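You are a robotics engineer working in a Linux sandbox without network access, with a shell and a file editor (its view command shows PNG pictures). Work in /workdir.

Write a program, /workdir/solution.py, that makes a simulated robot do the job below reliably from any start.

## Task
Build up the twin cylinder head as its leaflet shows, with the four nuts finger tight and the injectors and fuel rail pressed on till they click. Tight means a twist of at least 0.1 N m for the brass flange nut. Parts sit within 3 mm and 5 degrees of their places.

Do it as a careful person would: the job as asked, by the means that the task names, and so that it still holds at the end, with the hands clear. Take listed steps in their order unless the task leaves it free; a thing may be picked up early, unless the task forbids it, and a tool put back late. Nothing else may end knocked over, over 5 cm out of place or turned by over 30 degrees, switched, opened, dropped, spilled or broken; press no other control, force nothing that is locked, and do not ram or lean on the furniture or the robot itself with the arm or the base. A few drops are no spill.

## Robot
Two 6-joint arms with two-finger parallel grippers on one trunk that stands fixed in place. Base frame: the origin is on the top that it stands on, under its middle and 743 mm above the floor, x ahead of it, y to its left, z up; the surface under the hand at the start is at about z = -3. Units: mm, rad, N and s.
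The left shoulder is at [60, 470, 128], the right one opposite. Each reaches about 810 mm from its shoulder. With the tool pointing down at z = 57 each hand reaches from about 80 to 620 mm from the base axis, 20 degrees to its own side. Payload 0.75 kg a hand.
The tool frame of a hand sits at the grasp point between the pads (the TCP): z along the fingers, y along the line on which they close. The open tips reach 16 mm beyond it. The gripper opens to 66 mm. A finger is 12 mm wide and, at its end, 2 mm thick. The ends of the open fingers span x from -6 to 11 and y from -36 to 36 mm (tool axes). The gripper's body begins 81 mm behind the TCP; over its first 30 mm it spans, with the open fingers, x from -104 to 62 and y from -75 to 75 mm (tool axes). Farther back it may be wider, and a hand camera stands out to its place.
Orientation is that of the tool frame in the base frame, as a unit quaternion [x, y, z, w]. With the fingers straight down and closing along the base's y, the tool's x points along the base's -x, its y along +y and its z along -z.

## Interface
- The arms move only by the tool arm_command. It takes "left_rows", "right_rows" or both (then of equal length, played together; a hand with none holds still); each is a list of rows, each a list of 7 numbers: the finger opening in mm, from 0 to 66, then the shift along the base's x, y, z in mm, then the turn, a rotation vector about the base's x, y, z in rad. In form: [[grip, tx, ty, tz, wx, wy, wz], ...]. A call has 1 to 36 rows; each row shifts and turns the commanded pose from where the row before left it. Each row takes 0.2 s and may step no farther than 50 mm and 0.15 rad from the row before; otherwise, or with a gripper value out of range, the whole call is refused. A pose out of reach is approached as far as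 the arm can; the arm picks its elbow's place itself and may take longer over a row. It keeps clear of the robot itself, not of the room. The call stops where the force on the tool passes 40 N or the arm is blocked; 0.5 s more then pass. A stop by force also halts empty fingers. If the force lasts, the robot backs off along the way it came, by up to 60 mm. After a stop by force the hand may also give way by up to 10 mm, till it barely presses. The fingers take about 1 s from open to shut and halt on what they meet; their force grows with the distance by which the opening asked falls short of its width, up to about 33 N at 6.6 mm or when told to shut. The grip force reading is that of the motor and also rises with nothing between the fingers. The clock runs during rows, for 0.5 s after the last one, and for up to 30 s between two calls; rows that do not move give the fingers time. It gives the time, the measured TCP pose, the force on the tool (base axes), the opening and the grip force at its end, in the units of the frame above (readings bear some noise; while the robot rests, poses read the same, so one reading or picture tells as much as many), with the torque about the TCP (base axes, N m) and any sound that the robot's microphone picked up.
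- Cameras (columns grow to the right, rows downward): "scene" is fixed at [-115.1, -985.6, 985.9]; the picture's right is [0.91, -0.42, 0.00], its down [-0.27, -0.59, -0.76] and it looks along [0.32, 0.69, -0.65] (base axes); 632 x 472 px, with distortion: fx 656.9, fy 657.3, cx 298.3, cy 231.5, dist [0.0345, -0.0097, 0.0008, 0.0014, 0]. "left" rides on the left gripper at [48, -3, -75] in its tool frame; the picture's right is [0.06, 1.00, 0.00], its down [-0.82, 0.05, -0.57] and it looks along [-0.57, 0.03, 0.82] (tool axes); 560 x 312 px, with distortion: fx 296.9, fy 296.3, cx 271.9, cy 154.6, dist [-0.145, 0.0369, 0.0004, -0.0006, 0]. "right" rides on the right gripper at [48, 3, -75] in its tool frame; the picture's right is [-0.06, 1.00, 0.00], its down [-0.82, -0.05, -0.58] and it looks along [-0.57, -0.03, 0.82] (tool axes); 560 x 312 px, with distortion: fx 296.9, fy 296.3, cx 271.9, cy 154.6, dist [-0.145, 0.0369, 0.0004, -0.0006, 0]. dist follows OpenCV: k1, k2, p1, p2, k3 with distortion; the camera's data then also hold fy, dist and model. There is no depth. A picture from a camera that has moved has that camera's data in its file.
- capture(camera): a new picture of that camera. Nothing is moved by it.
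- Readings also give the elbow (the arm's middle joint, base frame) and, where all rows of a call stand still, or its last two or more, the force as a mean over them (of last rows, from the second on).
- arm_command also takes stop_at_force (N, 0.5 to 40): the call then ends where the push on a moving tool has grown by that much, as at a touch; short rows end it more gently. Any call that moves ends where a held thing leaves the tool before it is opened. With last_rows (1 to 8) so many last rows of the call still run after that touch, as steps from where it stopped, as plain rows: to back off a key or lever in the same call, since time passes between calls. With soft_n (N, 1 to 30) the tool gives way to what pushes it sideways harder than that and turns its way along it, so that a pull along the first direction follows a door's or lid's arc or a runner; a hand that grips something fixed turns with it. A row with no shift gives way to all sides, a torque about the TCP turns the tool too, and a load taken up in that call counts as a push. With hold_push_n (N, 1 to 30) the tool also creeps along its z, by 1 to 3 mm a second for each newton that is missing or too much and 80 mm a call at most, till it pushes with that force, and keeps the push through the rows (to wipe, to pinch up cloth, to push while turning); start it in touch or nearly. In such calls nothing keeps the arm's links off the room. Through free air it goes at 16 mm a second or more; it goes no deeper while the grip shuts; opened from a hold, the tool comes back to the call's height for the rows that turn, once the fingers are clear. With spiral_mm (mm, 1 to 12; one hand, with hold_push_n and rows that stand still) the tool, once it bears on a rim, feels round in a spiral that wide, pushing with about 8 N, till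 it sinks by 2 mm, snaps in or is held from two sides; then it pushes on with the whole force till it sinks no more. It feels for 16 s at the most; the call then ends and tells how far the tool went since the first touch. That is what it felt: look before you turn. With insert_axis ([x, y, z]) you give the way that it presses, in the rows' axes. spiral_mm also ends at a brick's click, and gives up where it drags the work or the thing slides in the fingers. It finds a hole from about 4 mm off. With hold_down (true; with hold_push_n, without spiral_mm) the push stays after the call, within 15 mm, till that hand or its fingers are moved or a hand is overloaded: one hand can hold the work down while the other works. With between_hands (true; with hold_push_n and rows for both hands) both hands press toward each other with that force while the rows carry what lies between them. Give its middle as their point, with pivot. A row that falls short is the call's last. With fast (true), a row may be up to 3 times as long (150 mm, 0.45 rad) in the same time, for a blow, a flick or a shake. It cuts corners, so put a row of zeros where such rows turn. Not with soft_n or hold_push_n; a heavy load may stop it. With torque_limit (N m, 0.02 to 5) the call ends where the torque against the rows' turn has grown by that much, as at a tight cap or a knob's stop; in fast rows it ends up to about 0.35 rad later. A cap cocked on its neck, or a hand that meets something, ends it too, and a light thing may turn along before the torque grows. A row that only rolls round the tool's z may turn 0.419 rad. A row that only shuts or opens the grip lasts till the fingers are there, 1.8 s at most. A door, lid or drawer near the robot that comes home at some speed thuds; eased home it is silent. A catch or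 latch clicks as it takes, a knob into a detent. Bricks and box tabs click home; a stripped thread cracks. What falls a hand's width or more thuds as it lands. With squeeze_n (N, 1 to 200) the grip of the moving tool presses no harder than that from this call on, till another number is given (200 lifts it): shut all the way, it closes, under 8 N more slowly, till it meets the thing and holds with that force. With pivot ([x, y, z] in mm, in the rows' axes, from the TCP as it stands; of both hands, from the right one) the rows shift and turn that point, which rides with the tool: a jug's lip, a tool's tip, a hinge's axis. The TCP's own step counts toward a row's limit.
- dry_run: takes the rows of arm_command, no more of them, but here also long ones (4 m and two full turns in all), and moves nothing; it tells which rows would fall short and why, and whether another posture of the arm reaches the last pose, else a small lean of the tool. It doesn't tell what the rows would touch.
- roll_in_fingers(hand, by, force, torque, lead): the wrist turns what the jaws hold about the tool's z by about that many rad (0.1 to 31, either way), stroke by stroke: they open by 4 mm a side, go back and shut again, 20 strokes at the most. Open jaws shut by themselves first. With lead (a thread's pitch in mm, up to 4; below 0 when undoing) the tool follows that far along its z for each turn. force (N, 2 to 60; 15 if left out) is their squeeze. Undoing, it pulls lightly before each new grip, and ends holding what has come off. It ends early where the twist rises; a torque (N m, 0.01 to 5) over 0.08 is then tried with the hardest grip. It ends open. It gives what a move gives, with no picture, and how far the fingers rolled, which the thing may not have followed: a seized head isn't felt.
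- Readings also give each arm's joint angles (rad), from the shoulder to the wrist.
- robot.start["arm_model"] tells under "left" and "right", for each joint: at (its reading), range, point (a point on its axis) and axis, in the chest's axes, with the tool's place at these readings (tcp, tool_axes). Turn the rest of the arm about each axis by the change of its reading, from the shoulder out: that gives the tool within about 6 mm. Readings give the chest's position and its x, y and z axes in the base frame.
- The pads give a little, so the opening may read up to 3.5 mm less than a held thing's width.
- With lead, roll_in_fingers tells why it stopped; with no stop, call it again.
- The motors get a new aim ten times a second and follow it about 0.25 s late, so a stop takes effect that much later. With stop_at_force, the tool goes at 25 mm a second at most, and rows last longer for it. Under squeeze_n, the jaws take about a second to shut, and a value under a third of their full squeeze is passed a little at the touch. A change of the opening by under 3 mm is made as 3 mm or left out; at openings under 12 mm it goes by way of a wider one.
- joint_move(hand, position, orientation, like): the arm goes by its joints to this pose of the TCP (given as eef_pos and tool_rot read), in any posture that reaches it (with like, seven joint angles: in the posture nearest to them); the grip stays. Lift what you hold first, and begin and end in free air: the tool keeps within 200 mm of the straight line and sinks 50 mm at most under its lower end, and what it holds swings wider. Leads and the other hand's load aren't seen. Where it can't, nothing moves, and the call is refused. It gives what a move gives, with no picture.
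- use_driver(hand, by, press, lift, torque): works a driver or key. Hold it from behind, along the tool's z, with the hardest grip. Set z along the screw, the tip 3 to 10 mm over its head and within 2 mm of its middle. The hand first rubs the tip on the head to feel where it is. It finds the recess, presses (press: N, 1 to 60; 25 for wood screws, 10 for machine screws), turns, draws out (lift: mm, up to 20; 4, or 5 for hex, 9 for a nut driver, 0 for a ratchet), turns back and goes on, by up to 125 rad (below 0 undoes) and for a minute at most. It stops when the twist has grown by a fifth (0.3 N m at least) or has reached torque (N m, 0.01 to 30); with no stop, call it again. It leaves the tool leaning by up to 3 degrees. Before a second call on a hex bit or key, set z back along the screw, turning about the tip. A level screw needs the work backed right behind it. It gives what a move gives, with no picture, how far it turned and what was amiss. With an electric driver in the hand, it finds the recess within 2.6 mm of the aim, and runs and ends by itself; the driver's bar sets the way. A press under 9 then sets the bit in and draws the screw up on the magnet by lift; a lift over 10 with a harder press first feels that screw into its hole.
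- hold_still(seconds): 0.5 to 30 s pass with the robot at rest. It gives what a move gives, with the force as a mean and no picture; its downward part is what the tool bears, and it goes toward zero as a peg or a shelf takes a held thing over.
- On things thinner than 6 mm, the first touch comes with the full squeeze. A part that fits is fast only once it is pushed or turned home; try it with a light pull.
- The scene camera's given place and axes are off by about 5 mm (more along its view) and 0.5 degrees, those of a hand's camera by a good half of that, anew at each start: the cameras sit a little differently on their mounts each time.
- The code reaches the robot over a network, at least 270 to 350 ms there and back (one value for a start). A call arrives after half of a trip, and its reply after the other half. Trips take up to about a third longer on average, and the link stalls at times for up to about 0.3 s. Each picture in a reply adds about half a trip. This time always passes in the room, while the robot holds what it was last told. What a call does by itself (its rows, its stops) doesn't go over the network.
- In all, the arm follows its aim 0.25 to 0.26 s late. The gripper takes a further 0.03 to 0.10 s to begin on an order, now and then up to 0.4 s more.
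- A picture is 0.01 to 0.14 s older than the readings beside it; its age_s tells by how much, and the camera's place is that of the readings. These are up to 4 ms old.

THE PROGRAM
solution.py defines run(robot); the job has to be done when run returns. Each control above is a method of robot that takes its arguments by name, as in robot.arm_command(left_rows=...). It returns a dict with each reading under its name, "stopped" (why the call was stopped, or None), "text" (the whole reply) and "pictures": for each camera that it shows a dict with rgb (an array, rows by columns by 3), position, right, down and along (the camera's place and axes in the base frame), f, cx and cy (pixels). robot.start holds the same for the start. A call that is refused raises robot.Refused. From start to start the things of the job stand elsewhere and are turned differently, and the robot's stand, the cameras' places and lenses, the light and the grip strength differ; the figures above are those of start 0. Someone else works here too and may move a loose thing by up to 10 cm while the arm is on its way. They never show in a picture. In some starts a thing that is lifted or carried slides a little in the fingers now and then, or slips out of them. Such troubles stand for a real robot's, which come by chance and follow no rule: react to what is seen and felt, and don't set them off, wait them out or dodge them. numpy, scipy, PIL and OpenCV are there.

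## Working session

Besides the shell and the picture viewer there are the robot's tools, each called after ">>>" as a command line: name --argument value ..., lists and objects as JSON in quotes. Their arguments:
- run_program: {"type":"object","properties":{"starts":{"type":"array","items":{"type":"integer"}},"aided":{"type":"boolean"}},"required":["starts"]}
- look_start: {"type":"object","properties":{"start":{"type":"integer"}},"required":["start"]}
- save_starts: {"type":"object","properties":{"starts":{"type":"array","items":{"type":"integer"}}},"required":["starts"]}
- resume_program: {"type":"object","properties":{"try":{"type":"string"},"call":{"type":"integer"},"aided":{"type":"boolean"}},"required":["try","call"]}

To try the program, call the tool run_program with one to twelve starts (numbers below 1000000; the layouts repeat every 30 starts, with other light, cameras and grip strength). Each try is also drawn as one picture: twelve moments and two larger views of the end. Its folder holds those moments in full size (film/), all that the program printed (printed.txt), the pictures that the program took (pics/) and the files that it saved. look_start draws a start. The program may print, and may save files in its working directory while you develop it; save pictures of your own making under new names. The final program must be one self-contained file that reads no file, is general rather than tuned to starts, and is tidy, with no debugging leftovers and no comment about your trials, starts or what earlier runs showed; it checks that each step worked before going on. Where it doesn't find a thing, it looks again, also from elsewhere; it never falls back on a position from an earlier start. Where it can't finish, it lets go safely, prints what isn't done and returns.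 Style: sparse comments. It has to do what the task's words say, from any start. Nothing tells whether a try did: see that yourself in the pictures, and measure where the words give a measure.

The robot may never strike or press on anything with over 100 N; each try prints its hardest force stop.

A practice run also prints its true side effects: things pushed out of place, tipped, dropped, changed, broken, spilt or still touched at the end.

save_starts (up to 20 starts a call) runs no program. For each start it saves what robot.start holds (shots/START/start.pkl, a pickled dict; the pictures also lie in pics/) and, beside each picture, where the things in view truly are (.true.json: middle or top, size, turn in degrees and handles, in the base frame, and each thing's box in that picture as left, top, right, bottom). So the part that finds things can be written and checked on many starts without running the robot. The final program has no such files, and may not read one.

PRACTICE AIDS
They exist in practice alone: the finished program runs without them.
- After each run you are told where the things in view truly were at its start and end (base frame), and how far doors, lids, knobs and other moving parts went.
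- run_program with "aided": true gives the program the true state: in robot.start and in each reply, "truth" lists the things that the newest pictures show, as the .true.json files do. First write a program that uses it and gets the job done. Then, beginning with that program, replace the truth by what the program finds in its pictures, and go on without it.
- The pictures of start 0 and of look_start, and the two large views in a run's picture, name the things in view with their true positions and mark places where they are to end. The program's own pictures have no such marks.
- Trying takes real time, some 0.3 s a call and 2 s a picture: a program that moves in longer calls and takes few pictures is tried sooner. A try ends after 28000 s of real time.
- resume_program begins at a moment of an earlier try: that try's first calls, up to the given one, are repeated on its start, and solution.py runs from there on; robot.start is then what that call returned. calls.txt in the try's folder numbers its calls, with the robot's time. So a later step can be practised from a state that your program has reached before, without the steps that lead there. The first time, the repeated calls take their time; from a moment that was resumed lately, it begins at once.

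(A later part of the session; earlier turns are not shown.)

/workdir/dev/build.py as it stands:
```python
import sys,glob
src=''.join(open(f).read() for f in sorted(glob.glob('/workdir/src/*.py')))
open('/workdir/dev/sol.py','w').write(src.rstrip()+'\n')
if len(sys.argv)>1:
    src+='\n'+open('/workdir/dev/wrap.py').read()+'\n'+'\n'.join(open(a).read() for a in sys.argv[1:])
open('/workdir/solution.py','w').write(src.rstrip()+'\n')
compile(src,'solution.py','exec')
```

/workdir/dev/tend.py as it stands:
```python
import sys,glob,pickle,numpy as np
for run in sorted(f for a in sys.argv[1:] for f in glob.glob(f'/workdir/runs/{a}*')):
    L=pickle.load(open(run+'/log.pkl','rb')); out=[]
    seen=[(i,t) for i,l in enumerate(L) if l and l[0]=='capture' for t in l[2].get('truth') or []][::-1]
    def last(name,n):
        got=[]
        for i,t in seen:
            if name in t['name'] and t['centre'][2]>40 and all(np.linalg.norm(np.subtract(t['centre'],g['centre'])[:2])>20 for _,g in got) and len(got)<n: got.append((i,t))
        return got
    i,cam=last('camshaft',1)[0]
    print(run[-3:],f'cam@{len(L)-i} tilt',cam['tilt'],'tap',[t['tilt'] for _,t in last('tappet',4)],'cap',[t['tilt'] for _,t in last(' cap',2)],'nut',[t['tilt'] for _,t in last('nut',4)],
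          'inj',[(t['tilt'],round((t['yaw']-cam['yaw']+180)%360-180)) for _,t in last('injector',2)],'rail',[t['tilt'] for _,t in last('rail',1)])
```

```bash
cd /workdir && python3 dev/tend.py 053 | tail -20; python3 dev/tnut.py 053 | tail -12; grep -c "NOT READY" runs/053_*/dev.txt; python3 dev/build.py && grep -c "truth\|pickle\|open(" solution.py; awk 'length>120' solution.py | wc -l; wc -l solution.py; cp -r src bak/src_053; cp solution.py bak/solution_054.py
```

```text
201 cam@2 tilt 3 tap [0, 0, 0, 0] cap [0, 0] nut [0, 0, 0, 0] inj [(0, -2), (0, -2)] rail [0]
203 cam@2 tilt 0 tap [0, 0, 0, 0] cap [0, 0] nut [0, 0, 0, 0] inj [(0, -2), (0, -1)] rail [0]
204 cam@2 tilt 1 tap [0, 0, 0, 0] cap [0, 0] nut [0, 0, 0, 0] inj [(0, 2), (0, -1)] rail [0]
205 cam@2 tilt 2 tap [0, 0, 0, 0] cap [0, 0] nut [0, 0, 0, 0] inj [(0, 4), (0, 1)] rail [0]
207 cam@2 tilt 2 tap [0, 0, 0, 0] cap [0, 0] nut [0, 0, 0, 0] inj [(0, 0), (0, -1)] rail [0]
208 cam@2 tilt 1 tap [0, 0, 0, 0] cap [0, 0] nut [0, 0, 0, 0] inj [(0, 1), (0, 1)] rail [0]
209 cam@2 tilt 3 tap [0, 0, 0, 0] cap [0, 0] nut [0, 0, 0, 0] inj [(0, 0), (0, 2)] rail [0]
236 cam@2 tilt 1 tap [0, 0, 0, 0] cap [0, 0] nut [0, 0, 0, 0] inj [(0, 2), (0, 2)] rail [0]
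201 dq  9 dyaw   5 M-0.14 gap 0.0 | dq  5 dyaw   0 M-0.07 gap 0.0 | dq  2 dyaw   1 M-0.02 gap 0.0 | dq  6 dyaw   0 M-0.05 gap 0.0
203 dq  2 dyaw   1 M-0.01 gap 0.2 | dq  2 dyaw   0 M 0.04 gap 0.0 | dq  3 dyaw   0 M-0.07 gap 0.0 | dq  3 dyaw   1 M 0.04 gap 0.2
204 dq 53 dyaw   0 M 0.02 gap-0.3 | dq  5 dyaw   0 M-0.06 gap 0.0 | dq  8 dyaw   0 M-0.05 gap-0.4 | dq  3 dyaw   0 M 0.01 gap 0.4
205 dq  3 dyaw   0 M 0.00 gap 0.4 | dq  2 dyaw   1 M-0.01 gap 0.2 | dq  3 dyaw   0 M-0.01 gap 0.2 | dq  2 dyaw   0 M 0.07 gap 0.2
207 dq  2 dyaw   0 M 0.02 gap 0.2 | dq  2 dyaw   0 M 0.11 gap 0.0 | dq  3 dyaw   0 M 0.01 gap 0.2 | dq  3 dyaw   0 M 0.00 gap 0.2
208 dq  2 dyaw   0 M-0.01 gap 0.3 | dq  2 dyaw   0 M-0.02 gap 0.3 | dq  2 dyaw   0 M-0.04 gap 0.3 | dq  3 dyaw   3 M-0.08 gap 0.0
209 dq 64 dyaw   3 M-0.04 gap-0.2 | dq  5 dyaw   2 M-0.11 gap 0.0 | dq  2 dyaw   0 M 0.04 gap 0.1 | dq  3 dyaw   1 M-0.05 gap 0.1
236 dq  4 dyaw   1 M-0.02 gap 0.0 | dq  3 dyaw   1 M 0.03 gap 0.0 | dq  2 dyaw   1 M 0.08 gap 0.0 | dq  5 dyaw   3 M-0.11 gap 0.0
stopped in row 3 (right hand): the torque grew by the amount asked; the commanded pose is now the measured one
runs/053_start201/dev.txt:0
runs/053_start203/dev.txt:0
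runs/053_start204/dev.txt:0
runs/053_start205/dev.txt:0
runs/053_start207/dev.txt:0
runs/053_start208/dev.txt:0
runs/053_start209/dev.txt:5
runs/053_start236/dev.txt:0
0
0
2309 solution.py
```

```bash
cd /workdir && grep -n "NOT READY" runs/053_start209/dev.txt | cut -c1-250; cat runs/053_start209/printed.txt | tail -15 | cut -c1-200; cat dev/tnut.py; grep -n "NOT READY" -B8 -A3 dev/full.py | head -60
```

```text
166:[585 t=1110 r=1084]   NOT READY [-0.7 4.7 -2.4]
169:[592 t=1119 r=1090]   NOT READY [0.2 0.3 8.9]
172:[598 t=1127 r=1095]   NOT READY [-0.6 0.6 5.2]
183:[639 t=1191 r=1155]   NOT READY [-7.0 3.1 1.9]
202:[692 t=1288 r=1248]   NOT READY [4.5 2.6 7.3]
The cylinder head is built up.
import sys,glob,re,pickle,numpy as np
for run in sorted(f for a in sys.argv[1:] for f in glob.glob(f'/workdir/runs/{a}*')):
    L=pickle.load(open(run+'/log.pkl','rb')); out=[]
    for l in open(run+'/dev.txt'):
        if 'DONE nut' not in l: continue
        n=int(l[1:].split()[0]); s=max(i for i in range(n) if 'torque' in str(L[i][2].get('stopped')))
        hand='left' if 'left_rows' in L[s][1] else 'right'; r=L[s][2]; p=np.array(r[hand+'_eef_pos'])
        def nut(rng):
            for i in rng:
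                if L[i][0]=='capture':
                    t=[t for t in L[i][2].get('truth') or [] if 'nut' in t['name'] and np.linalg.norm((t['centre']-c)[:2])<3]
                    if t: return t[0]
        i=max(i for i in range(s) if L[i][0]=='capture'); T=L[i][3]['pose']
        c=np.array(min((t for t in L[i][2]['truth'] if 'nut' in t['name']),key=lambda t:np.linalg.norm(t['centre']-T[:3,3]))['centre'])
        a,b=nut(range(s,0,-1)),nut(range(s,len(L)))
        dq=abs(r[hand+'_joint angles'][6]-L[s-1][2][hand+'_joint angles'][6])
        out.append(f"dq{np.degrees(dq):3.0f} dyaw{(a['yaw']-b['yaw']+180)%360-180 if b else 999:4.0f} M{r[hand+'_moment'][2]:5.2f} gap{r[hand+'_finger_gap']-L[s-1][2][hand+'_finger_gap']:4.1f}")
    print(run[-3:],' | '.join(out))
print(L[s][2]['stopped'])
48-def tilt(T): return f'{np.degrees(np.arccos(T[2,2].clip(-1,1))):.0f}'
49-def locate_fallen(kind,pictures,pose,bench):
50-    s,T=_fallen(kind,pictures,pose,bench); TAG('examine',kind=type(kind).__name__,pose=T,seed=pose); p=Part(kind,T)
51-    D(f' examine {s:.2f}/{tilt(T)} tumbled {TUM[0][0]:.2f}/{tilt(TUM[0][1])}',hp(JOB[0],shift(*p.middle)),tru(p)); return s,T
52-hook(Arm,'stir',lambda a,r,*F:D('  stir',a._at,hp(JOB[0],a.pose@JOB[0].held)),lambda a,*F:setattr(a,'_at',hp(JOB[0],a.pose@JOB[0].held)))
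53-hook(Arm,'press',lambda a,r,F:D('  press',f1(F),hp(JOB[0],a.pose),'gap',a.gap))
54-hook(Arm,'twist',lambda a,r,ang,*x,**k:ang>0 and D('  twist',f'q6 {a.q[5]:.2f}',hp(JOB[0],a.pose),'gap',a.gap,'STOP' if r else '',[t['centre'][2] for t in RB[0].truth or [] if 'nut' in t['name'] and norm(t['centre']-a.pose[:3,3])<25]))
55-hook(Job,'sight_nut',lambda j,r,p,top:D(' sight',shown(j,p,'sight'),f1(p.pose[:3,3]-p.seat[:3,3]),f'yaw {np.degrees(np.arctan2(p.pose[1,0],p.pose[0,0]))%60:.0f}',tru(p)))
56:hook(Job,'straddle',lambda j,r,t:r or D('  NOT READY',f1(between(t,j.arm.pose)[:3])))
57-for n in ('lower','bring','start_nut','run_down','inspect','click_home','recover','travel','let_go','carry'): hook(Job,n)
58-_run=run
59-_build=Job.build
```

```bash
cd /workdir && sed -n 160,205p runs/053_start209/dev.txt | cut -c1-170; grep -n "def straddle" -A95 src/h_job.py
```

```text
[560 t=1071 r=1049]   twist q6 2.62 [22.6 92.6 72.4] gap 11.3  [122.0]
[564 t=1077 r=1054]  sight 0.59 [-0.4 -0.4 2.5] yaw 26 truth-mine [-2.2 -5.0 1.0] tilt 0 yaw 144.0
[570 t=1087 r=1064]   twist q6 2.60 [22.1 92.4 71.1] gap 11.3  [121.0]
[574 t=1093 r=1069]  sight 0.51 [-0.8 -0.5 0.0] yaw 6 truth-mine [-1.7 -4.8 2.4] tilt 0 yaw -156.0
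[581 t=1103 r=1078]   twist q6 2.61 [22.8 93.1 69.9] gap 11.3  [120.0]
[585 t=1110 r=1084]  sight 0.58 [0.3 -0.2 2.2] yaw 35 truth-mine [-2.9 -5.1 -0.7] tilt 0 yaw -85.0
[585 t=1110 r=1084]   NOT READY [-0.7 4.7 -2.4]
[588 t=1114 r=1086]   twist q6 -2.62 [21.3 96.4 84.9] gap 23.3  []
[589 t=1114 r=1087]  sight 0.55 [-0.1 0.0 0.5] yaw 36 truth-mine [-2.4 -5.4 1.0] tilt 0 yaw -85.0
[592 t=1119 r=1090]   NOT READY [0.2 0.3 8.9]
[595 t=1123 r=1092]   twist q6 -2.62 [23.3 93.4 88.8] gap 23.3  []
[596 t=1123 r=1093]  sight 0.52 [-0.7 -0.4 0.6] yaw 36 truth-mine [-1.9 -5.0 0.8] tilt 0 yaw -85.0
[598 t=1127 r=1095]   NOT READY [-0.6 0.6 5.2]
[601 t=1130 r=1098]   twist q6 -2.62 [20.9 92.6 82.5] gap 23.3  []
[602 t=1130 r=1099]  sight 0.54 [-0.6 -0.1 0.4] yaw 45 truth-mine [-1.9 -5.3 1.1] tilt 0 yaw -85.0
[610 t=1145 r=1111]   twist q6 2.61 [22.2 92.1 68.9] gap 12.9  [119.0]
[614 t=1151 r=1116]  sight 0.57 [-0.5 -0.5 0.2] yaw 17 truth-mine [-2.0 -4.9 0.2] tilt 0 yaw 19.0
[617 t=1157 r=1124]   twist q6 2.60 [22.2 92.1 68.4] gap 11.3  [118.0]
[621 t=1163 r=1129]  sight 0.55 [0.1 0.0 0.0] yaw 25 truth-mine [-2.6 -5.4 -0.5] tilt 0 yaw 84.0
[625 t=1171 r=1137]   twist q6 2.61 [22.8 93.4 68.7] gap 11.2  [117.0]
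[629 t=1177 r=1143]  sight 0.59 [0.8 0.2 0.3] yaw 25 truth-mine [-3.4 -5.5 -1.8] tilt 0 yaw 143.0
[632 t=1182 r=1147]   twist q6 -1.52 [31.3 84.9 71.5] gap 0.0 STOP [117.0]
[636 t=1186 r=1151]  sight 0.74 [0.9 0.3 0.2] yaw 35 truth-mine [-3.4 -5.7 -1.7] tilt 0 yaw 92.0
[639 t=1191 r=1155]   NOT READY [-7.0 3.1 1.9]
[642 t=1195 r=1157]   twist q6 -2.62 [13.3 94.0 83.0] gap 24.1  []
[643 t=1195 r=1158]  sight 0.65 [0.7 0.1 0.1] yaw 34 truth-mine [-3.2 -5.4 -1.6] tilt 0 yaw 92.0
[649 t=1204 r=1166]   twist q6 -2.70 [18.7 91.9 69.9] gap 11.2 STOP [117.0]
[652 t=1208 r=1170] DONE nut
[652 t=1208 r=1170] == install nut [-23.1 -94.0 47.4]
[652 t=1208 r=1170] plan right cost 0 grip 0 from [400.3 -341.6 1.0] (6.0, 0, 0) SEAT
[655 t=1219 r=1178]  spot 0.82 [-0.3 0.2 -0.0] z 0.0 truth-mine [-5.0 -6.7 -1.0] tilt 0 yaw 176.0
[657 t=1222 r=1180]  spot 0.87 [0.4 -0.2 0.0] z 0.1 truth-mine [-5.5 -6.5 -1.1] tilt 0 yaw 176.0
[663 t=1229 r=1185]  grasp 0.58 gap -0.6 [0.6 -0.0 0.1][-0.0 -0.0 -0.0] at [5.7 -260.2 -79.8] truth-mine [-5.2 -6.9 -1.6] tilt 0 yaw 173.0
[667 t=1244 r=1203]  feel 0.48 gap -0.6 [0.6 -0.0 0.1][-0.0 -0.0 -0.0] at [-19.6 -95.1 82.6] truth-mine [-3.3 -5.7 -0.9] tilt 1 yaw 72.0
[671 t=1253 r=1214]   twist q6 2.62 [-23.4 -95.6 75.2] gap 11.1  [123.0]
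[672 t=1255 r=1216]   press [0.0 0.0 5.0] [-23.8 -95.3 73.7] gap 11.1
[673 t=1257 r=1218]   press [0.0 0.0 5.0] [-23.8 -95.3 73.7] gap 11.1
[677 t=1262 r=1224]  sight 0.58 [-0.4 -0.3 4.3] yaw 15 truth-mine [-2.7 -6.0 0.2] tilt 0 yaw 133.0
[680 t=1269 r=1230]   twist q6 2.61 [-24.1 -95.6 72.4] gap 11.1  [122.0]
[684 t=1275 r=1235]  sight 0.58 [-0.1 -0.1 4.3] yaw 6 truth-mine [-3.0 -6.2 -0.8] tilt 0 yaw -167.0
[688 t=1282 r=1243]   twist q6 2.60 [-23.0 -95.1 71.2] gap 11.1  [121.0]
[692 t=1288 r=1248]  sight 0.64 [-0.4 -0.3 2.4] yaw 15 truth-mine [-2.7 -6.0 0.1] tilt 0 yaw -107.0
[692 t=1288 r=1248]   NOT READY [4.5 2.6 7.3]
[696 t=1293 r=1251]  sight 0.64 [-0.5 -0.2 2.5] yaw 15 truth-mine [-2.6 -6.1 -0.0] tilt 0 yaw -107.0
[701 t=1302 r=1260]   twist q6 2.61 [-23.2 -94.2 69.9] gap 11.1  [120.0]
[705 t=1308 r=1265]  sight 0.57 [-0.1 -0.2 2.5] yaw 14 truth-mine [-3.0 -6.1 -1.0] tilt 0 yaw -47.0
445:    def straddle(self, tool):
446-        """Bring the open fingers round a nut on its stud; False if they are held up or too far aside."""
447-        arm = self.arm
448-        if arm.pose[2, 3] > tool[2, 3] + 8:
449-            arm.glide(shift(z=12) @ tool)
450-            arm.settle(shift(z=12) @ tool, 1.5, 3)
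451-            arm.glide(shift(z=1) @ tool, 6, free=False)
452-            if arm.pose[2, 3] > tool[2, 3] + 5:
453-                return False
454-        if norm(between(arm.pose, tool)[:2]) > 4.5:
455-            return False
456-        arm.settle(tool, 0.8, 1.0)
457-        return True
458-
459-    def run_down(self, part):
460-        """Turn a started nut, stroke by stroke, till it is finger tight twice over."""
461-        arm, grip, top = self.arm, part.kind.grips[0], self.stud_top(part.kind, part.seat)
462-        tight, ready = 0, True
463-        for _ in range(20):
464-            self.wind_back(part, tight or not ready)
465-            self.sight_nut(part, top)
466-            yaw = (between(top, part.pose)[5] + 0.8) % (np.pi / 3) - 0.8
467-            # Spinning needs the nut on the wrist's axis; tightening needs it in the middle of the pads.
468-            tool = top @ turn(2, yaw)
469-            tool[:3, 3] = part.pose[:3, 3]
470-            ready = self.straddle(tool @ grip.pose @ shift(-TIP_X * tight))
471-            if not ready:
472-                continue
473-            arm.set_grip(0)
474-            try:
475-                angle = 1.5 if tight else STROKE / 2 - arm.kin.side * arm.q[5]
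476-                feed = PITCH * self.head.size * angle / (2 * np.pi)
477-                stopped = arm.twist(angle, feed, 0.1 if tight else 0.41, torque_limit=FINGER_TIGHT) or ""
478-                tight = tight + 1 if "torque" in stopped else int(bool(stopped))
479-            except Slip:
480-                tight = 1
481-            if tight == 2 and part.pose[2, 3] < part.seat[2, 3] + 3:
482-                return self.let_go(part.kind.play)
483-            tight = min(tight, 1)
484-        if part.pose[2, 3] > top[2, 3] - 2:
485-            part.seat = None
486-        raise Setback("it didn't come tight")
487-
488-    # -------- step by step
489-
490-    def choose(self, kind, seat):
491-        """The loose part that is best brought to a seat, and its next move."""
492-        goals, perches = [shift(z=kind.release) @ seat], []
493-        if isinstance(kind, Nut):
494-            goals = [top for arm in self.arms for top in self.over_stud(seat, arm)]
495-        if isinstance(kind, Injector):
496-            perches = [goals[0] @ turn(2, yaw) for yaw in np.arange(1, 24) * np.pi / 12]
497-        options = []
498-        for part in self.parts:
499-            if part.kind is kind and part.seat is None:
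500-                self.room.update([other for other in self.parts if other is not part])
501-                move = self.room.plan(self.arms, part, goals, perches, self.failures)
502-                at_seat = norm(part.middle - apply(seat, kind.shape.middle)) < 30
503-                options.append((move.cost + (move.arm is not self.arm) - 1000 * at_seat, len(options), part, move))
504-        if not options:
505-            raise Setback("it wasn't found")
506-        cost, _, part, move = min(options)
507-        if cost == np.inf:
508-            self.lose(part, "it is out of reach")
509-        return part, move
510-
511-    def carry(self, part, move, seat):
512-        """Make one move with a part: to its seat, or to where it can be gripped anew."""
513-        self.room.update(self.parts)
514-        self.use(move.arm)
515-        if not self.pick(part, move):
516-            return
517-        self.room.update([other for other in self.parts if other is not part])
518-        if norm(move.target[:2, 3] - seat[:2, 3]) > 1:
519-            self.bring(part, move, move.target, 0)
520-            self.put_down(part, move.target)
521-        elif isinstance(part.kind, Nut):
522-            self.start_nut(part, move, seat)
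523-        else:
524-            self.lower(part, move)
525-            if isinstance(part.kind, Injector) and move.seats:
526-                self.press_till_click(part)
527-            if isinstance(part.kind, Camshaft):
528-                self.arm.press(-8 * EZ)  # let go on a bearing's flank, it would roll
529-            self.let_go(part.kind.play)
530-            if move.seats:
531-                self.inspect(part, seat, 1 + len(self.failures) // 3)
532-
533-    def fasten(self, part):
534-        self.room.update(self.parts)
535-        if isinstance(part.kind, Nut):
536-            self.run_down(part)
537-        if isinstance(part.kind, (Injector, Rail)):
538-            self.click_home(part)
539-        part.done = True
540-
```

>>> run_program --starts '[2034,2035,2036,2037,2038,2039,2040,2041]'

```text
start 2034: the program ran to its end; ended at 1650 s after 864 calls; force stops 0; side effects: none; picture: runs/054_start2034/film.png
truly, at the start (base frame, mm): shimmed tappet middle [176.0, 172.0, 10.0], turned 120.0 degrees; shimmed tappet middle [393.0, -65.0, 10.0], turned -46.0 degrees; shimmed tappet middle [429.0, 70.0, 10.0], turned 167.0 degrees; shimmed tappet middle [414.0, 293.0, 10.0], turned -6.0 degrees; camshaft middle [339.0, 175.0, 35.0], turned 174.0 degrees; cam bearing cap middle [165.0, -237.0, 7.0], turned 120.0 degrees; cam bearing cap middle [421.0, -185.0, 7.0], turned 96.0 degrees; brass flange nut middle [396.0, -133.0, 4.0], turned 73.0 degrees; brass flange nut middle [325.0, -282.0, 4.0], turned -69.0 degrees; brass flange nut middle [138.0, -293.0, 4.0], turned -169.0 degrees; port injector middle [244.0, -272.0, 7.0], turned -25.0 degrees; port injector middle [85.0, -62.0, 7.0], turned 52.0 degrees; fuel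 rail middle [384.0, -470.0, 8.0], turned 85.0 degrees; cylinder head leaflet middle [594.0, -78.0, 136.0], turned -96.0 degrees; long lead boot middle [304.0, 442.0, 8.0], turned -6.0 degrees; long lead boot middle [261.0, 439.0, 8.0], turned -6.0 degrees
truly, at the end (base frame, mm): shimmed tappet middle [282.0, 9.0, 70.0], turned -34.0 degrees; shimmed tappet middle [270.0, -99.0, 70.0], turned 132.0 degrees; shimmed tappet middle [278.0, -25.0, 70.0], turned -4.0 degrees; shimmed tappet middle [274.0, -64.0, 70.0], turned -130.0 degrees; camshaft middle [278.0, -25.0, 98.0], turned -96.0 degrees; cam bearing cap middle [285.0, 42.0, 107.0], turned 84.0 degrees; cam bearing cap middle [267.0, -131.0, 107.0], turned -96.0 degrees; brass flange nut middle [246.0, -129.0, 121.0], turned -72.0 degrees; brass flange nut middle [264.0, 44.0, 121.0], turned 126.0 degrees; brass flange nut middle [306.0, 40.0, 121.0], turned 51.0 degrees; brass flange nut middle [288.0, -133.0, 121.0], turned -19.0 degrees; port injector middle [200.0, -74.0, 56.0], turned -95.0 degrees; port injector middle [207.0, 0.0, 56.0], turned -97.0 degrees; fuel rail middle [207.0, -37.0, 89.0], turned 84.0 degrees; long lead boot middle [304.0, 442.0, 8.0], turned -6.0 degrees; long lead boot middle [261.0, 439.0, 8.0], turned -6.0 degrees
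The cylinder head is built up.

start 2035: the program ran to its end; ended at 1606 s after 840 calls; force stops 0; side effects: none; picture: runs/054_start2035/film.png
truly, at the start (base frame, mm): shimmed tappet middle [501.0, 217.0, 8.0], turned 131.0 degrees; shimmed tappet middle [244.0, 125.0, 8.0], turned 61.0 degrees; shimmed tappet middle [290.0, 453.0, 8.0], turned 75.0 degrees; shimmed tappet middle [302.0, 369.0, 8.0], turned 130.0 degrees; camshaft middle [415.0, 292.0, 33.0], turned 178.0 degrees; cam bearing cap middle [221.0, 3.0, 5.0], turned -41.0 degrees; cam bearing cap middle [342.0, -157.0, 5.0], turned 42.0 degrees; brass flange nut middle [430.0, -171.0, 2.0], turned 137.0 degrees; brass flange nut middle [454.0, -220.0, 2.0], turned -133.0 degrees; brass flange nut middle [469.0, -17.0, 2.0], turned 142.0 degrees; brass flange nut middle [475.0, -106.0, 2.0], turned -32.0 degrees; port injector middle [342.0, -332.0, 5.0], turned -61.0 degrees; port injector middle [337.0, -75.0, 5.0], turned 56.0 degrees; fuel rail middle [151.0, -152.0, 6.0], turned -155.0 degrees; cylinder head leaflet middle [669.0, 13.0, 129.0], turned -90.0 degrees; long lead boot middle [318.0, 549.0, 6.0], turned -2.0 degrees
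truly, at the end (base frame, mm): shimmed tappet middle [367.0, 13.0, 69.0], turned -176.0 degrees; shimmed tappet middle [370.0, 123.0, 69.0], turned -80.0 degrees; shimmed tappet middle [369.0, 88.0, 69.0], turned 55.0 degrees; shimmed tappet middle [368.0, 48.0, 69.0], turned -42.0 degrees; camshaft middle [369.0, 86.0, 97.0], turned -92.0 degrees; cam bearing cap middle [371.0, 156.0, 106.0], turned -92.0 degrees; cam bearing cap middle [365.0, -20.0, 106.0], turned -92.0 degrees; brass flange nut middle [349.0, 156.0, 121.0], turned -61.0 degrees; brass flange nut middle [344.0, -19.0, 121.0], turned 45.0 degrees; brass flange nut middle [387.0, -20.0, 121.0], turned 32.0 degrees; brass flange nut middle [392.0, 155.0, 121.0], turned -3.0 degrees; port injector middle [293.0, 33.0, 54.0], turned -91.0 degrees; port injector middle [295.0, 108.0, 54.0], turned -93.0 degrees; fuel rail middle [298.0, 70.0, 88.0], turned 88.0 degrees; long lead boot middle [318.0, 549.0, 6.0], turned -2.0 degrees; long lead boot middle [360.0, 555.0, 6.0], turned -2.0 degrees
The cylinder head is built up.

start 2036: the program ran to its end; ended at 2104 s after 1044 calls; force stops 2, the hardest at 40 N; side effects: none; picture: runs/054_start2036/film.png
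truly, at the start (base frame, mm): shimmed tappet middle [372.0, 453.0, 6.0], turned -39.0 degrees; shimmed tappet middle [624.0, 378.0, 6.0], turned 46.0 degrees; shimmed tappet middle [522.0, 339.0, 6.0], turned -46.0 degrees; shimmed tappet middle [355.0, 528.0, 6.0], turned 120.0 degrees; camshaft middle [444.0, 145.0, 15.0], turned -90.0 degrees; cam bearing cap middle [469.0, -72.0, 3.0], turned 148.0 degrees; cam bearing cap middle [527.0, 23.0, 3.0], turned 4.0 degrees; brass flange nut middle [378.0, -87.0, 0.0], turned -58.0 degrees; brass flange nut middle [342.0, -128.0, 0.0], turned -28.0 degrees; port injector middle [87.0, -67.0, 3.0], turned 34.0 degrees; fuel rail middle [394.0, -248.0, 4.0], turned 33.0 degrees; tail lamp leaflet middle [388.0, -780.0, 121.0], turned -87.0 degrees; long lead boot middle [261.0, 563.0, 4.0], turned 3.0 degrees; long lead boot middle [177.0, 558.0, 4.0], turned 3.0 degrees; long lead boot middle [219.0, 569.0, 4.0], turned 3.0 degrees; long lead boot middle [303.0, 574.0, 4.0], turned 3.0 degrees
truly, at the end (base frame, mm): shimmed tappet middle [356.0, 70.0, 68.0], turned -92.0 degrees; shimmed tappet middle [352.0, 145.0, 68.0], turned -180.0 degrees; shimmed tappet middle [358.0, 33.0, 68.0], turned -68.0 degrees; shimmed tappet middle [354.0, 109.0, 68.0], turned -52.0 degrees; camshaft middle [354.0, 107.0, 96.0], turned -86.0 degrees; cam bearing cap middle [350.0, 178.0, 105.0], turned 93.0 degrees; cam bearing cap middle [361.0, 0.0, 105.0], turned 94.0 degrees; brass flange nut middle [382.0, 2.0, 120.0], turned -165.0 degrees; brass flange nut middle [339.0, -1.0, 120.0], turned 28.0 degrees; brass flange nut middle [328.0, 176.0, 120.0], turned 162.0 degrees; brass flange nut middle [371.0, 179.0, 120.0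], turned 157.0 degrees; port injector middle [278.0, 122.0, 53.0], turned -86.0 degrees; port injector middle [283.0, 47.0, 53.0], turned -85.0 degrees; fuel rail middle [284.0, 85.0, 87.0], turned 93.0 degrees; long lead boot middle [303.0, 574.0, 4.0], turned 3.0 degrees; long lead boot middle [261.0, 563.0, 4.0], turned 3.0 degrees
The cylinder head is built up.

start 2037: the program ran to its end; ended at 1666 s after 862 calls; force stops 0; side effects: none; picture: runs/054_start2037/film.png
truly, at the start (base frame, mm): shimmed tappet middle [85.0, 125.0, 10.0], turned -2.0 degrees; shimmed tappet middle [116.0, -89.0, 10.0], turned 154.0 degrees; shimmed tappet middle [333.0, 236.0, 10.0], turned 51.0 degrees; shimmed tappet middle [415.0, 162.0, 10.0], turned -8.0 degrees; camshaft middle [367.0, 95.0, 36.0], turned -178.0 degrees; cam bearing cap middle [394.0, -370.0, 6.0], turned -64.0 degrees; cam bearing cap middle [455.0, -100.0, 6.0], turned 86.0 degrees; brass flange nut middle [577.0, -416.0, 3.0], turned 126.0 degrees; brass flange nut middle [494.0, -455.0, 3.0], turned 72.0 degrees; brass flange nut middle [204.0, -246.0, 3.0], turned 163.0 degrees; brass flange nut middle [387.0, -300.0, 3.0], turned -65.0 degrees; port injector middle [434.0, -47.0, 6.0], turned -112.0 degrees; port injector middle [538.0, -320.0, 6.0], turned 7.0 degrees; fuel rail middle [485.0, -192.0, 7.0], turned -44.0 degrees; long lead boot middle [252.0, 344.0, 7.0], turned 2.0 degrees; long lead boot middle [293.0, 354.0, 7.0], turned 2.0 degrees
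truly, at the end (base frame, mm): shimmed tappet middle [336.0, -152.0, 73.0], turned 116.0 degrees; shimmed tappet middle [338.0, -189.0, 73.0], turned 30.0 degrees; shimmed tappet middle [333.0, -74.0, 73.0], turned 15.0 degrees; shimmed tappet middle [335.0, -111.0, 73.0], turned 82.0 degrees; camshaft middle [335.0, -111.0, 102.0], turned -88.0 degrees; cam bearing cap middle [332.0, -40.0, 111.0], turned -88.0 degrees; cam bearing cap middle [339.0, -223.0, 111.0], turned 91.0 degrees; brass flange nut middle [317.0, -224.0, 127.0], turned -110.0 degrees; brass flange nut middle [355.0, -39.0, 127.0], turned 75.0 degrees; brass flange nut middle [310.0, -41.0, 127.0], turned 89.0 degrees; brass flange nut middle [362.0, -222.0, 127.0], turned -2.0 degrees; port injector middle [260.0, -173.0, 58.0], turned -90.0 degrees; port injector middle [257.0, -96.0, 58.0], turned -88.0 degrees; fuel rail middle [263.0, -134.0, 93.0], turned 92.0 degrees; long lead boot middle [293.0, 354.0, 7.0], turned 2.0 degrees; long lead boot middle [252.0, 344.0, 7.0], turned 2.0 degrees
The cylinder head is built up.

start 2038: the program ran to its end; ended at 1624 s after 887 calls; force stops 0; side effects: none; picture: runs/054_start2038/film.png
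truly, at the start (base frame, mm): shimmed tappet middle [157.0, -62.0, 10.0], turned -37.0 degrees; shimmed tappet middle [614.0, 147.0, 10.0], turned 126.0 degrees; shimmed tappet middle [476.0, -112.0, 10.0], turned 12.0 degrees; shimmed tappet middle [501.0, 10.0, 10.0], turned 156.0 degrees; camshaft middle [142.0, 223.0, 23.0], turned 141.0 degrees; cam bearing cap middle [320.0, -294.0, 7.0], turned -123.0 degrees; cam bearing cap middle [460.0, -253.0, 7.0], turned 176.0 degrees; brass flange nut middle [383.0, -291.0, 4.0], turned -52.0 degrees; brass flange nut middle [111.0, -282.0, 4.0], turned 169.0 degrees; brass flange nut middle [368.0, -432.0, 4.0], turned 19.0 degrees; brass flange nut middle [253.0, -301.0, 4.0], turned -126.0 degrees; port injector middle [405.0, -226.0, 7.0], turned -28.0 degrees; port injector middle [108.0, -183.0, 7.0], turned 54.0 degrees; fuel rail middle [537.0, -511.0, 8.0], turned -175.0 degrees; firing order chart middle [667.0, 587.0, 125.0], turned -94.0 degrees
truly, at the end (base frame, mm): shimmed tappet middle [322.0, -50.0, 77.0], turned -150.0 degrees; shimmed tappet middle [314.0, -170.0, 77.0], turned 85.0 degrees; shimmed tappet middle [319.0, -89.0, 77.0], turned -66.0 degrees; shimmed tappet middle [316.0, -132.0, 77.0], turned 39.0 degrees; camshaft middle [319.0, -91.0, 107.0], turned -94.0 degrees; cam bearing cap middle [310.0, -206.0, 117.0], turned -95.0 degrees; cam bearing cap middle [325.0, -15.0, 117.0], turned -93.0 degrees; brass flange nut middle [287.0, -204.0, 133.0], turned -77.0 degrees; brass flange nut middle [348.0, -16.0, 133.0], turned 105.0 degrees; brass flange nut middle [301.0, -13.0, 133.0], turned 58.0 degrees; brass flange nut middle [334.0, -207.0, 133.0], turned 152.0 degrees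; port injector middle [234.0, -145.0, 61.0], turned -94.0 degrees; port injector middle [240.0, -64.0, 61.0], turned -90.0 degrees; fuel rail middle [241.0, -105.0, 97.0], turned 86.0 degrees; long lead boot middle [328.0, 377.0, 7.0], turned -4.0 degrees; long lead boot middle [286.0, 372.0, 7.0], turned -4.0 degrees
The cylinder head is built up.

start 2039: the program ran to its end; ended at 1704 s after 846 calls; force stops 0; side effects: none; picture: runs/054_start2039/film.png
truly, at the start (base frame, mm): shimmed tappet middle [382.0, 303.0, 6.0], turned -111.0 degrees; shimmed tappet middle [109.0, 146.0, 6.0], turned 179.0 degrees; shimmed tappet middle [211.0, 212.0, 6.0], turned -28.0 degrees; shimmed tappet middle [519.0, -30.0, 6.0], turned -173.0 degrees; camshaft middle [287.0, 53.0, 15.0], turned -172.0 degrees; cam bearing cap middle [449.0, -288.0, 3.0], turned 18.0 degrees; cam bearing cap middle [478.0, -427.0, 3.0], turned 113.0 degrees; brass flange nut middle [395.0, -348.0, 0.0], turned 176.0 degrees; brass flange nut middle [164.0, -214.0, 0.0], turned 122.0 degrees; brass flange nut middle [607.0, -413.0, 0.0], turned 89.0 degrees; brass flange nut middle [344.0, -456.0, 0.0], turned 114.0 degrees; port injector middle [429.0, -554.0, 3.0], turned 126.0 degrees; port injector middle [344.0, -299.0, 3.0], turned 71.0 degrees; fuel rail middle [698.0, -363.0, 4.0], turned -29.0 degrees; long lead boot middle [302.0, 373.0, 4.0], turned 5.0 degrees; long lead boot middle [261.0, 361.0, 4.0], turned 5.0 degrees
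truly, at the end (base frame, mm): shimmed tappet middle [368.0, -90.0, 66.0], turned 106.0 degrees; shimmed tappet middle [372.0, -129.0, 66.0], turned 97.0 degrees; shimmed tappet middle [365.0, -55.0, 66.0], turned -21.0 degrees; camshaft middle [368.0, -92.0, 93.0], turned -85.0 degrees; cam bearing cap middle [362.0, -23.0, 102.0], turned -84.0 degrees; cam bearing cap middle [378.0, -196.0, 102.0], turned 95.0 degrees; brass flange nut middle [357.0, -198.0, 117.0], turned -152.0 degrees; brass flange nut middle [341.0, -25.0, 117.0], turned 43.0 degrees; brass flange nut middle [383.0, -21.0, 117.0], turned 18.0 degrees; brass flange nut middle [399.0, -194.0, 117.0], turned -105.0 degrees; port injector middle [294.0, -80.0, 51.0], turned -87.0 degrees; port injector middle [301.0, -153.0, 51.0], turned -85.0 degrees; fuel rail middle [301.0, -116.0, 85.0], turned 95.0 degrees; long lead boot middle [302.0, 373.0, 4.0], turned 5.0 degrees; long lead boot middle [261.0, 361.0, 4.0], turned 5.0 degrees; long lead boot middle [219.0, 365.0, 4.0], turned 5.0 degrees
The cylinder head is built up.

start 2040: the program ran to its end; ended at 1829 s after 993 calls; force stops 0; side effects: none; picture: runs/054_start2040/film.png
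truly, at the start (base frame, mm): shimmed tappet middle [329.0, 347.0, 9.0], turned -4.0 degrees; shimmed tappet middle [476.0, 68.0, 9.0], turned 150.0 degrees; shimmed tappet middle [554.0, -5.0, 9.0], turned 99.0 degrees; camshaft middle [310.0, 269.0, 18.0], turned 177.0 degrees; cam bearing cap middle [431.0, -459.0, 6.0], turned 152.0 degrees; cam bearing cap middle [507.0, -66.0, 6.0], turned 95.0 degrees; brass flange nut middle [369.0, -331.0, 3.0], turned -41.0 degrees; brass flange nut middle [415.0, -243.0, 3.0], turned -48.0 degrees; brass flange nut middle [339.0, -208.0, 3.0], turned 121.0 degrees; brass flange nut middle [394.0, -284.0, 3.0], turned -57.0 degrees; port injector middle [83.0, -242.0, 6.0], turned -38.0 degrees; fuel rail middle [513.0, -175.0, 7.0], turned -32.0 degrees; cylinder head leaflet middle [691.0, -72.0, 123.0], turned -88.0 degrees; long lead boot middle [293.0, 431.0, 7.0], turned 1.0 degrees; long lead boot middle [335.0, 440.0, 7.0], turned 1.0 degrees; long lead boot middle [251.0, 439.0, 7.0], turned 1.0 degrees
truly, at the end (base frame, mm): shimmed tappet middle [369.0, -66.0, 71.0], turned 129.0 degrees; shimmed tappet middle [368.0, -26.0, 71.0], turned 170.0 degrees; shimmed tappet middle [368.0, 10.0, 71.0], turned 145.0 degrees; camshaft middle [368.0, -27.0, 99.0], turned -89.0 degrees; cam bearing cap middle [367.0, 44.0, 109.0], turned -88.0 degrees; cam bearing cap middle [370.0, -136.0, 109.0], turned -89.0 degrees; brass flange nut middle [389.0, 44.0, 124.0], turned 53.0 degrees; brass flange nut middle [349.0, -136.0, 124.0], turned 101.0 degrees; brass flange nut middle [393.0, -135.0, 124.0], turned -91.0 degrees; brass flange nut middle [345.0, 43.0, 124.0], turned -19.0 degrees; port injector middle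 [292.0, -10.0, 56.0], turned -87.0 degrees; fuel rail middle [297.0, -48.0, 90.0], turned 91.0 degrees; long lead boot middle [335.0, 440.0, 7.0], turned 1.0 degrees; long lead boot middle [293.0, 431.0, 7.0], turned 1.0 degrees; long lead boot middle [251.0, 439.0, 7.0], turned 1.0 degrees; long lead boot middle [209.0, 430.0, 7.0], turned 1.0 degrees
The cylinder head is built up.

start 2041: the program ran to its end; ended at 2096 s after 970 calls; force stops 0; side effects: none; picture: runs/054_start2041/film.png
truly, at the start (base frame, mm): shimmed tappet middle [527.0, 321.0, 3.0], turned -158.0 degrees; shimmed tappet middle [200.0, 104.0, 3.0], turned -23.0 degrees; shimmed tappet middle [414.0, 484.0, 3.0], turned -172.0 degrees; shimmed tappet middle [473.0, 175.0, 3.0], turned -23.0 degrees; camshaft middle [396.0, 269.0, 28.0], turned 173.0 degrees; cam bearing cap middle [455.0, 112.0, 0.0], turned -152.0 degrees; cam bearing cap middle [262.0, -254.0, 0.0], turned -16.0 degrees; brass flange nut middle [313.0, -209.0, -3.0], turned 27.0 degrees; brass flange nut middle [359.0, -230.0, -3.0], turned -28.0 degrees; brass flange nut middle [246.0, -184.0, -3.0], turned -65.0 degrees; brass flange nut middle [109.0, 42.0, -3.0], turned 35.0 degrees; port injector middle [359.0, -167.0, 0.0], turned -104.0 degrees; fuel rail middle [265.0, -348.0, 1.0], turned -12.0 degrees; cylinder head leaflet middle [647.0, 12.0, 133.0], turned -97.0 degrees
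truly, at the end (base frame, mm): shimmed tappet middle [323.0, -5.0, 64.0], turned 93.0 degrees; shimmed tappet middle [331.0, 70.0, 64.0], turned 176.0 degrees; shimmed tappet middle [336.0, 105.0, 64.0], turned 49.0 degrees; shimmed tappet middle [327.0, 31.0, 64.0], turned 98.0 degrees; camshaft middle [332.0, 70.0, 91.0], turned -97.0 degrees; cam bearing cap middle [340.0, 138.0, 101.0], turned -96.0 degrees; cam bearing cap middle [318.0, -37.0, 101.0], turned -98.0 degrees; brass flange nut middle [340.0, -39.0, 116.0], turned -79.0 degrees; brass flange nut middle [297.0, -34.0, 116.0], turned 176.0 degrees; brass flange nut middle [361.0, 135.0, 116.0], turned -124.0 degrees; brass flange nut middle [319.0, 140.0, 116.0], turned -57.0 degrees; port injector middle [260.0, 97.0, 49.0], turned -99.0 degrees; port injector middle [251.0, 22.0, 49.0], turned -97.0 degrees; fuel rail middle [260.0, 59.0, 83.0], turned 83.0 degrees; long lead boot middle [323.0, 534.0, 1.0], turned -7.0 degrees; long lead boot middle [365.0, 537.0, 1.0], turned -7.0 degrees
The cylinder head is built up.
```

```bash
cd /workdir && for s in 2039 2040; do ls runs/054_start$s/pics | grep png | tail -4; done; ls runs/054_start2036; grep -n -i "force\|stop" runs/054_start2036/calls.txt | head; head -5 runs/054_start2036/calls.txt | cut -c1-200
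```

```text
891_right.png
893_right.png
905_right.png
907_right.png
984_right.png
986_right.png
994_right.png
998_right.png
calls.txt
film
film.png
pics
printed.txt
solution.py
1 1.9 s arm_command
2 6.1 s arm_command
3 6.4 s capture
4 9.2 s arm_command
5 9.5 s capture
```

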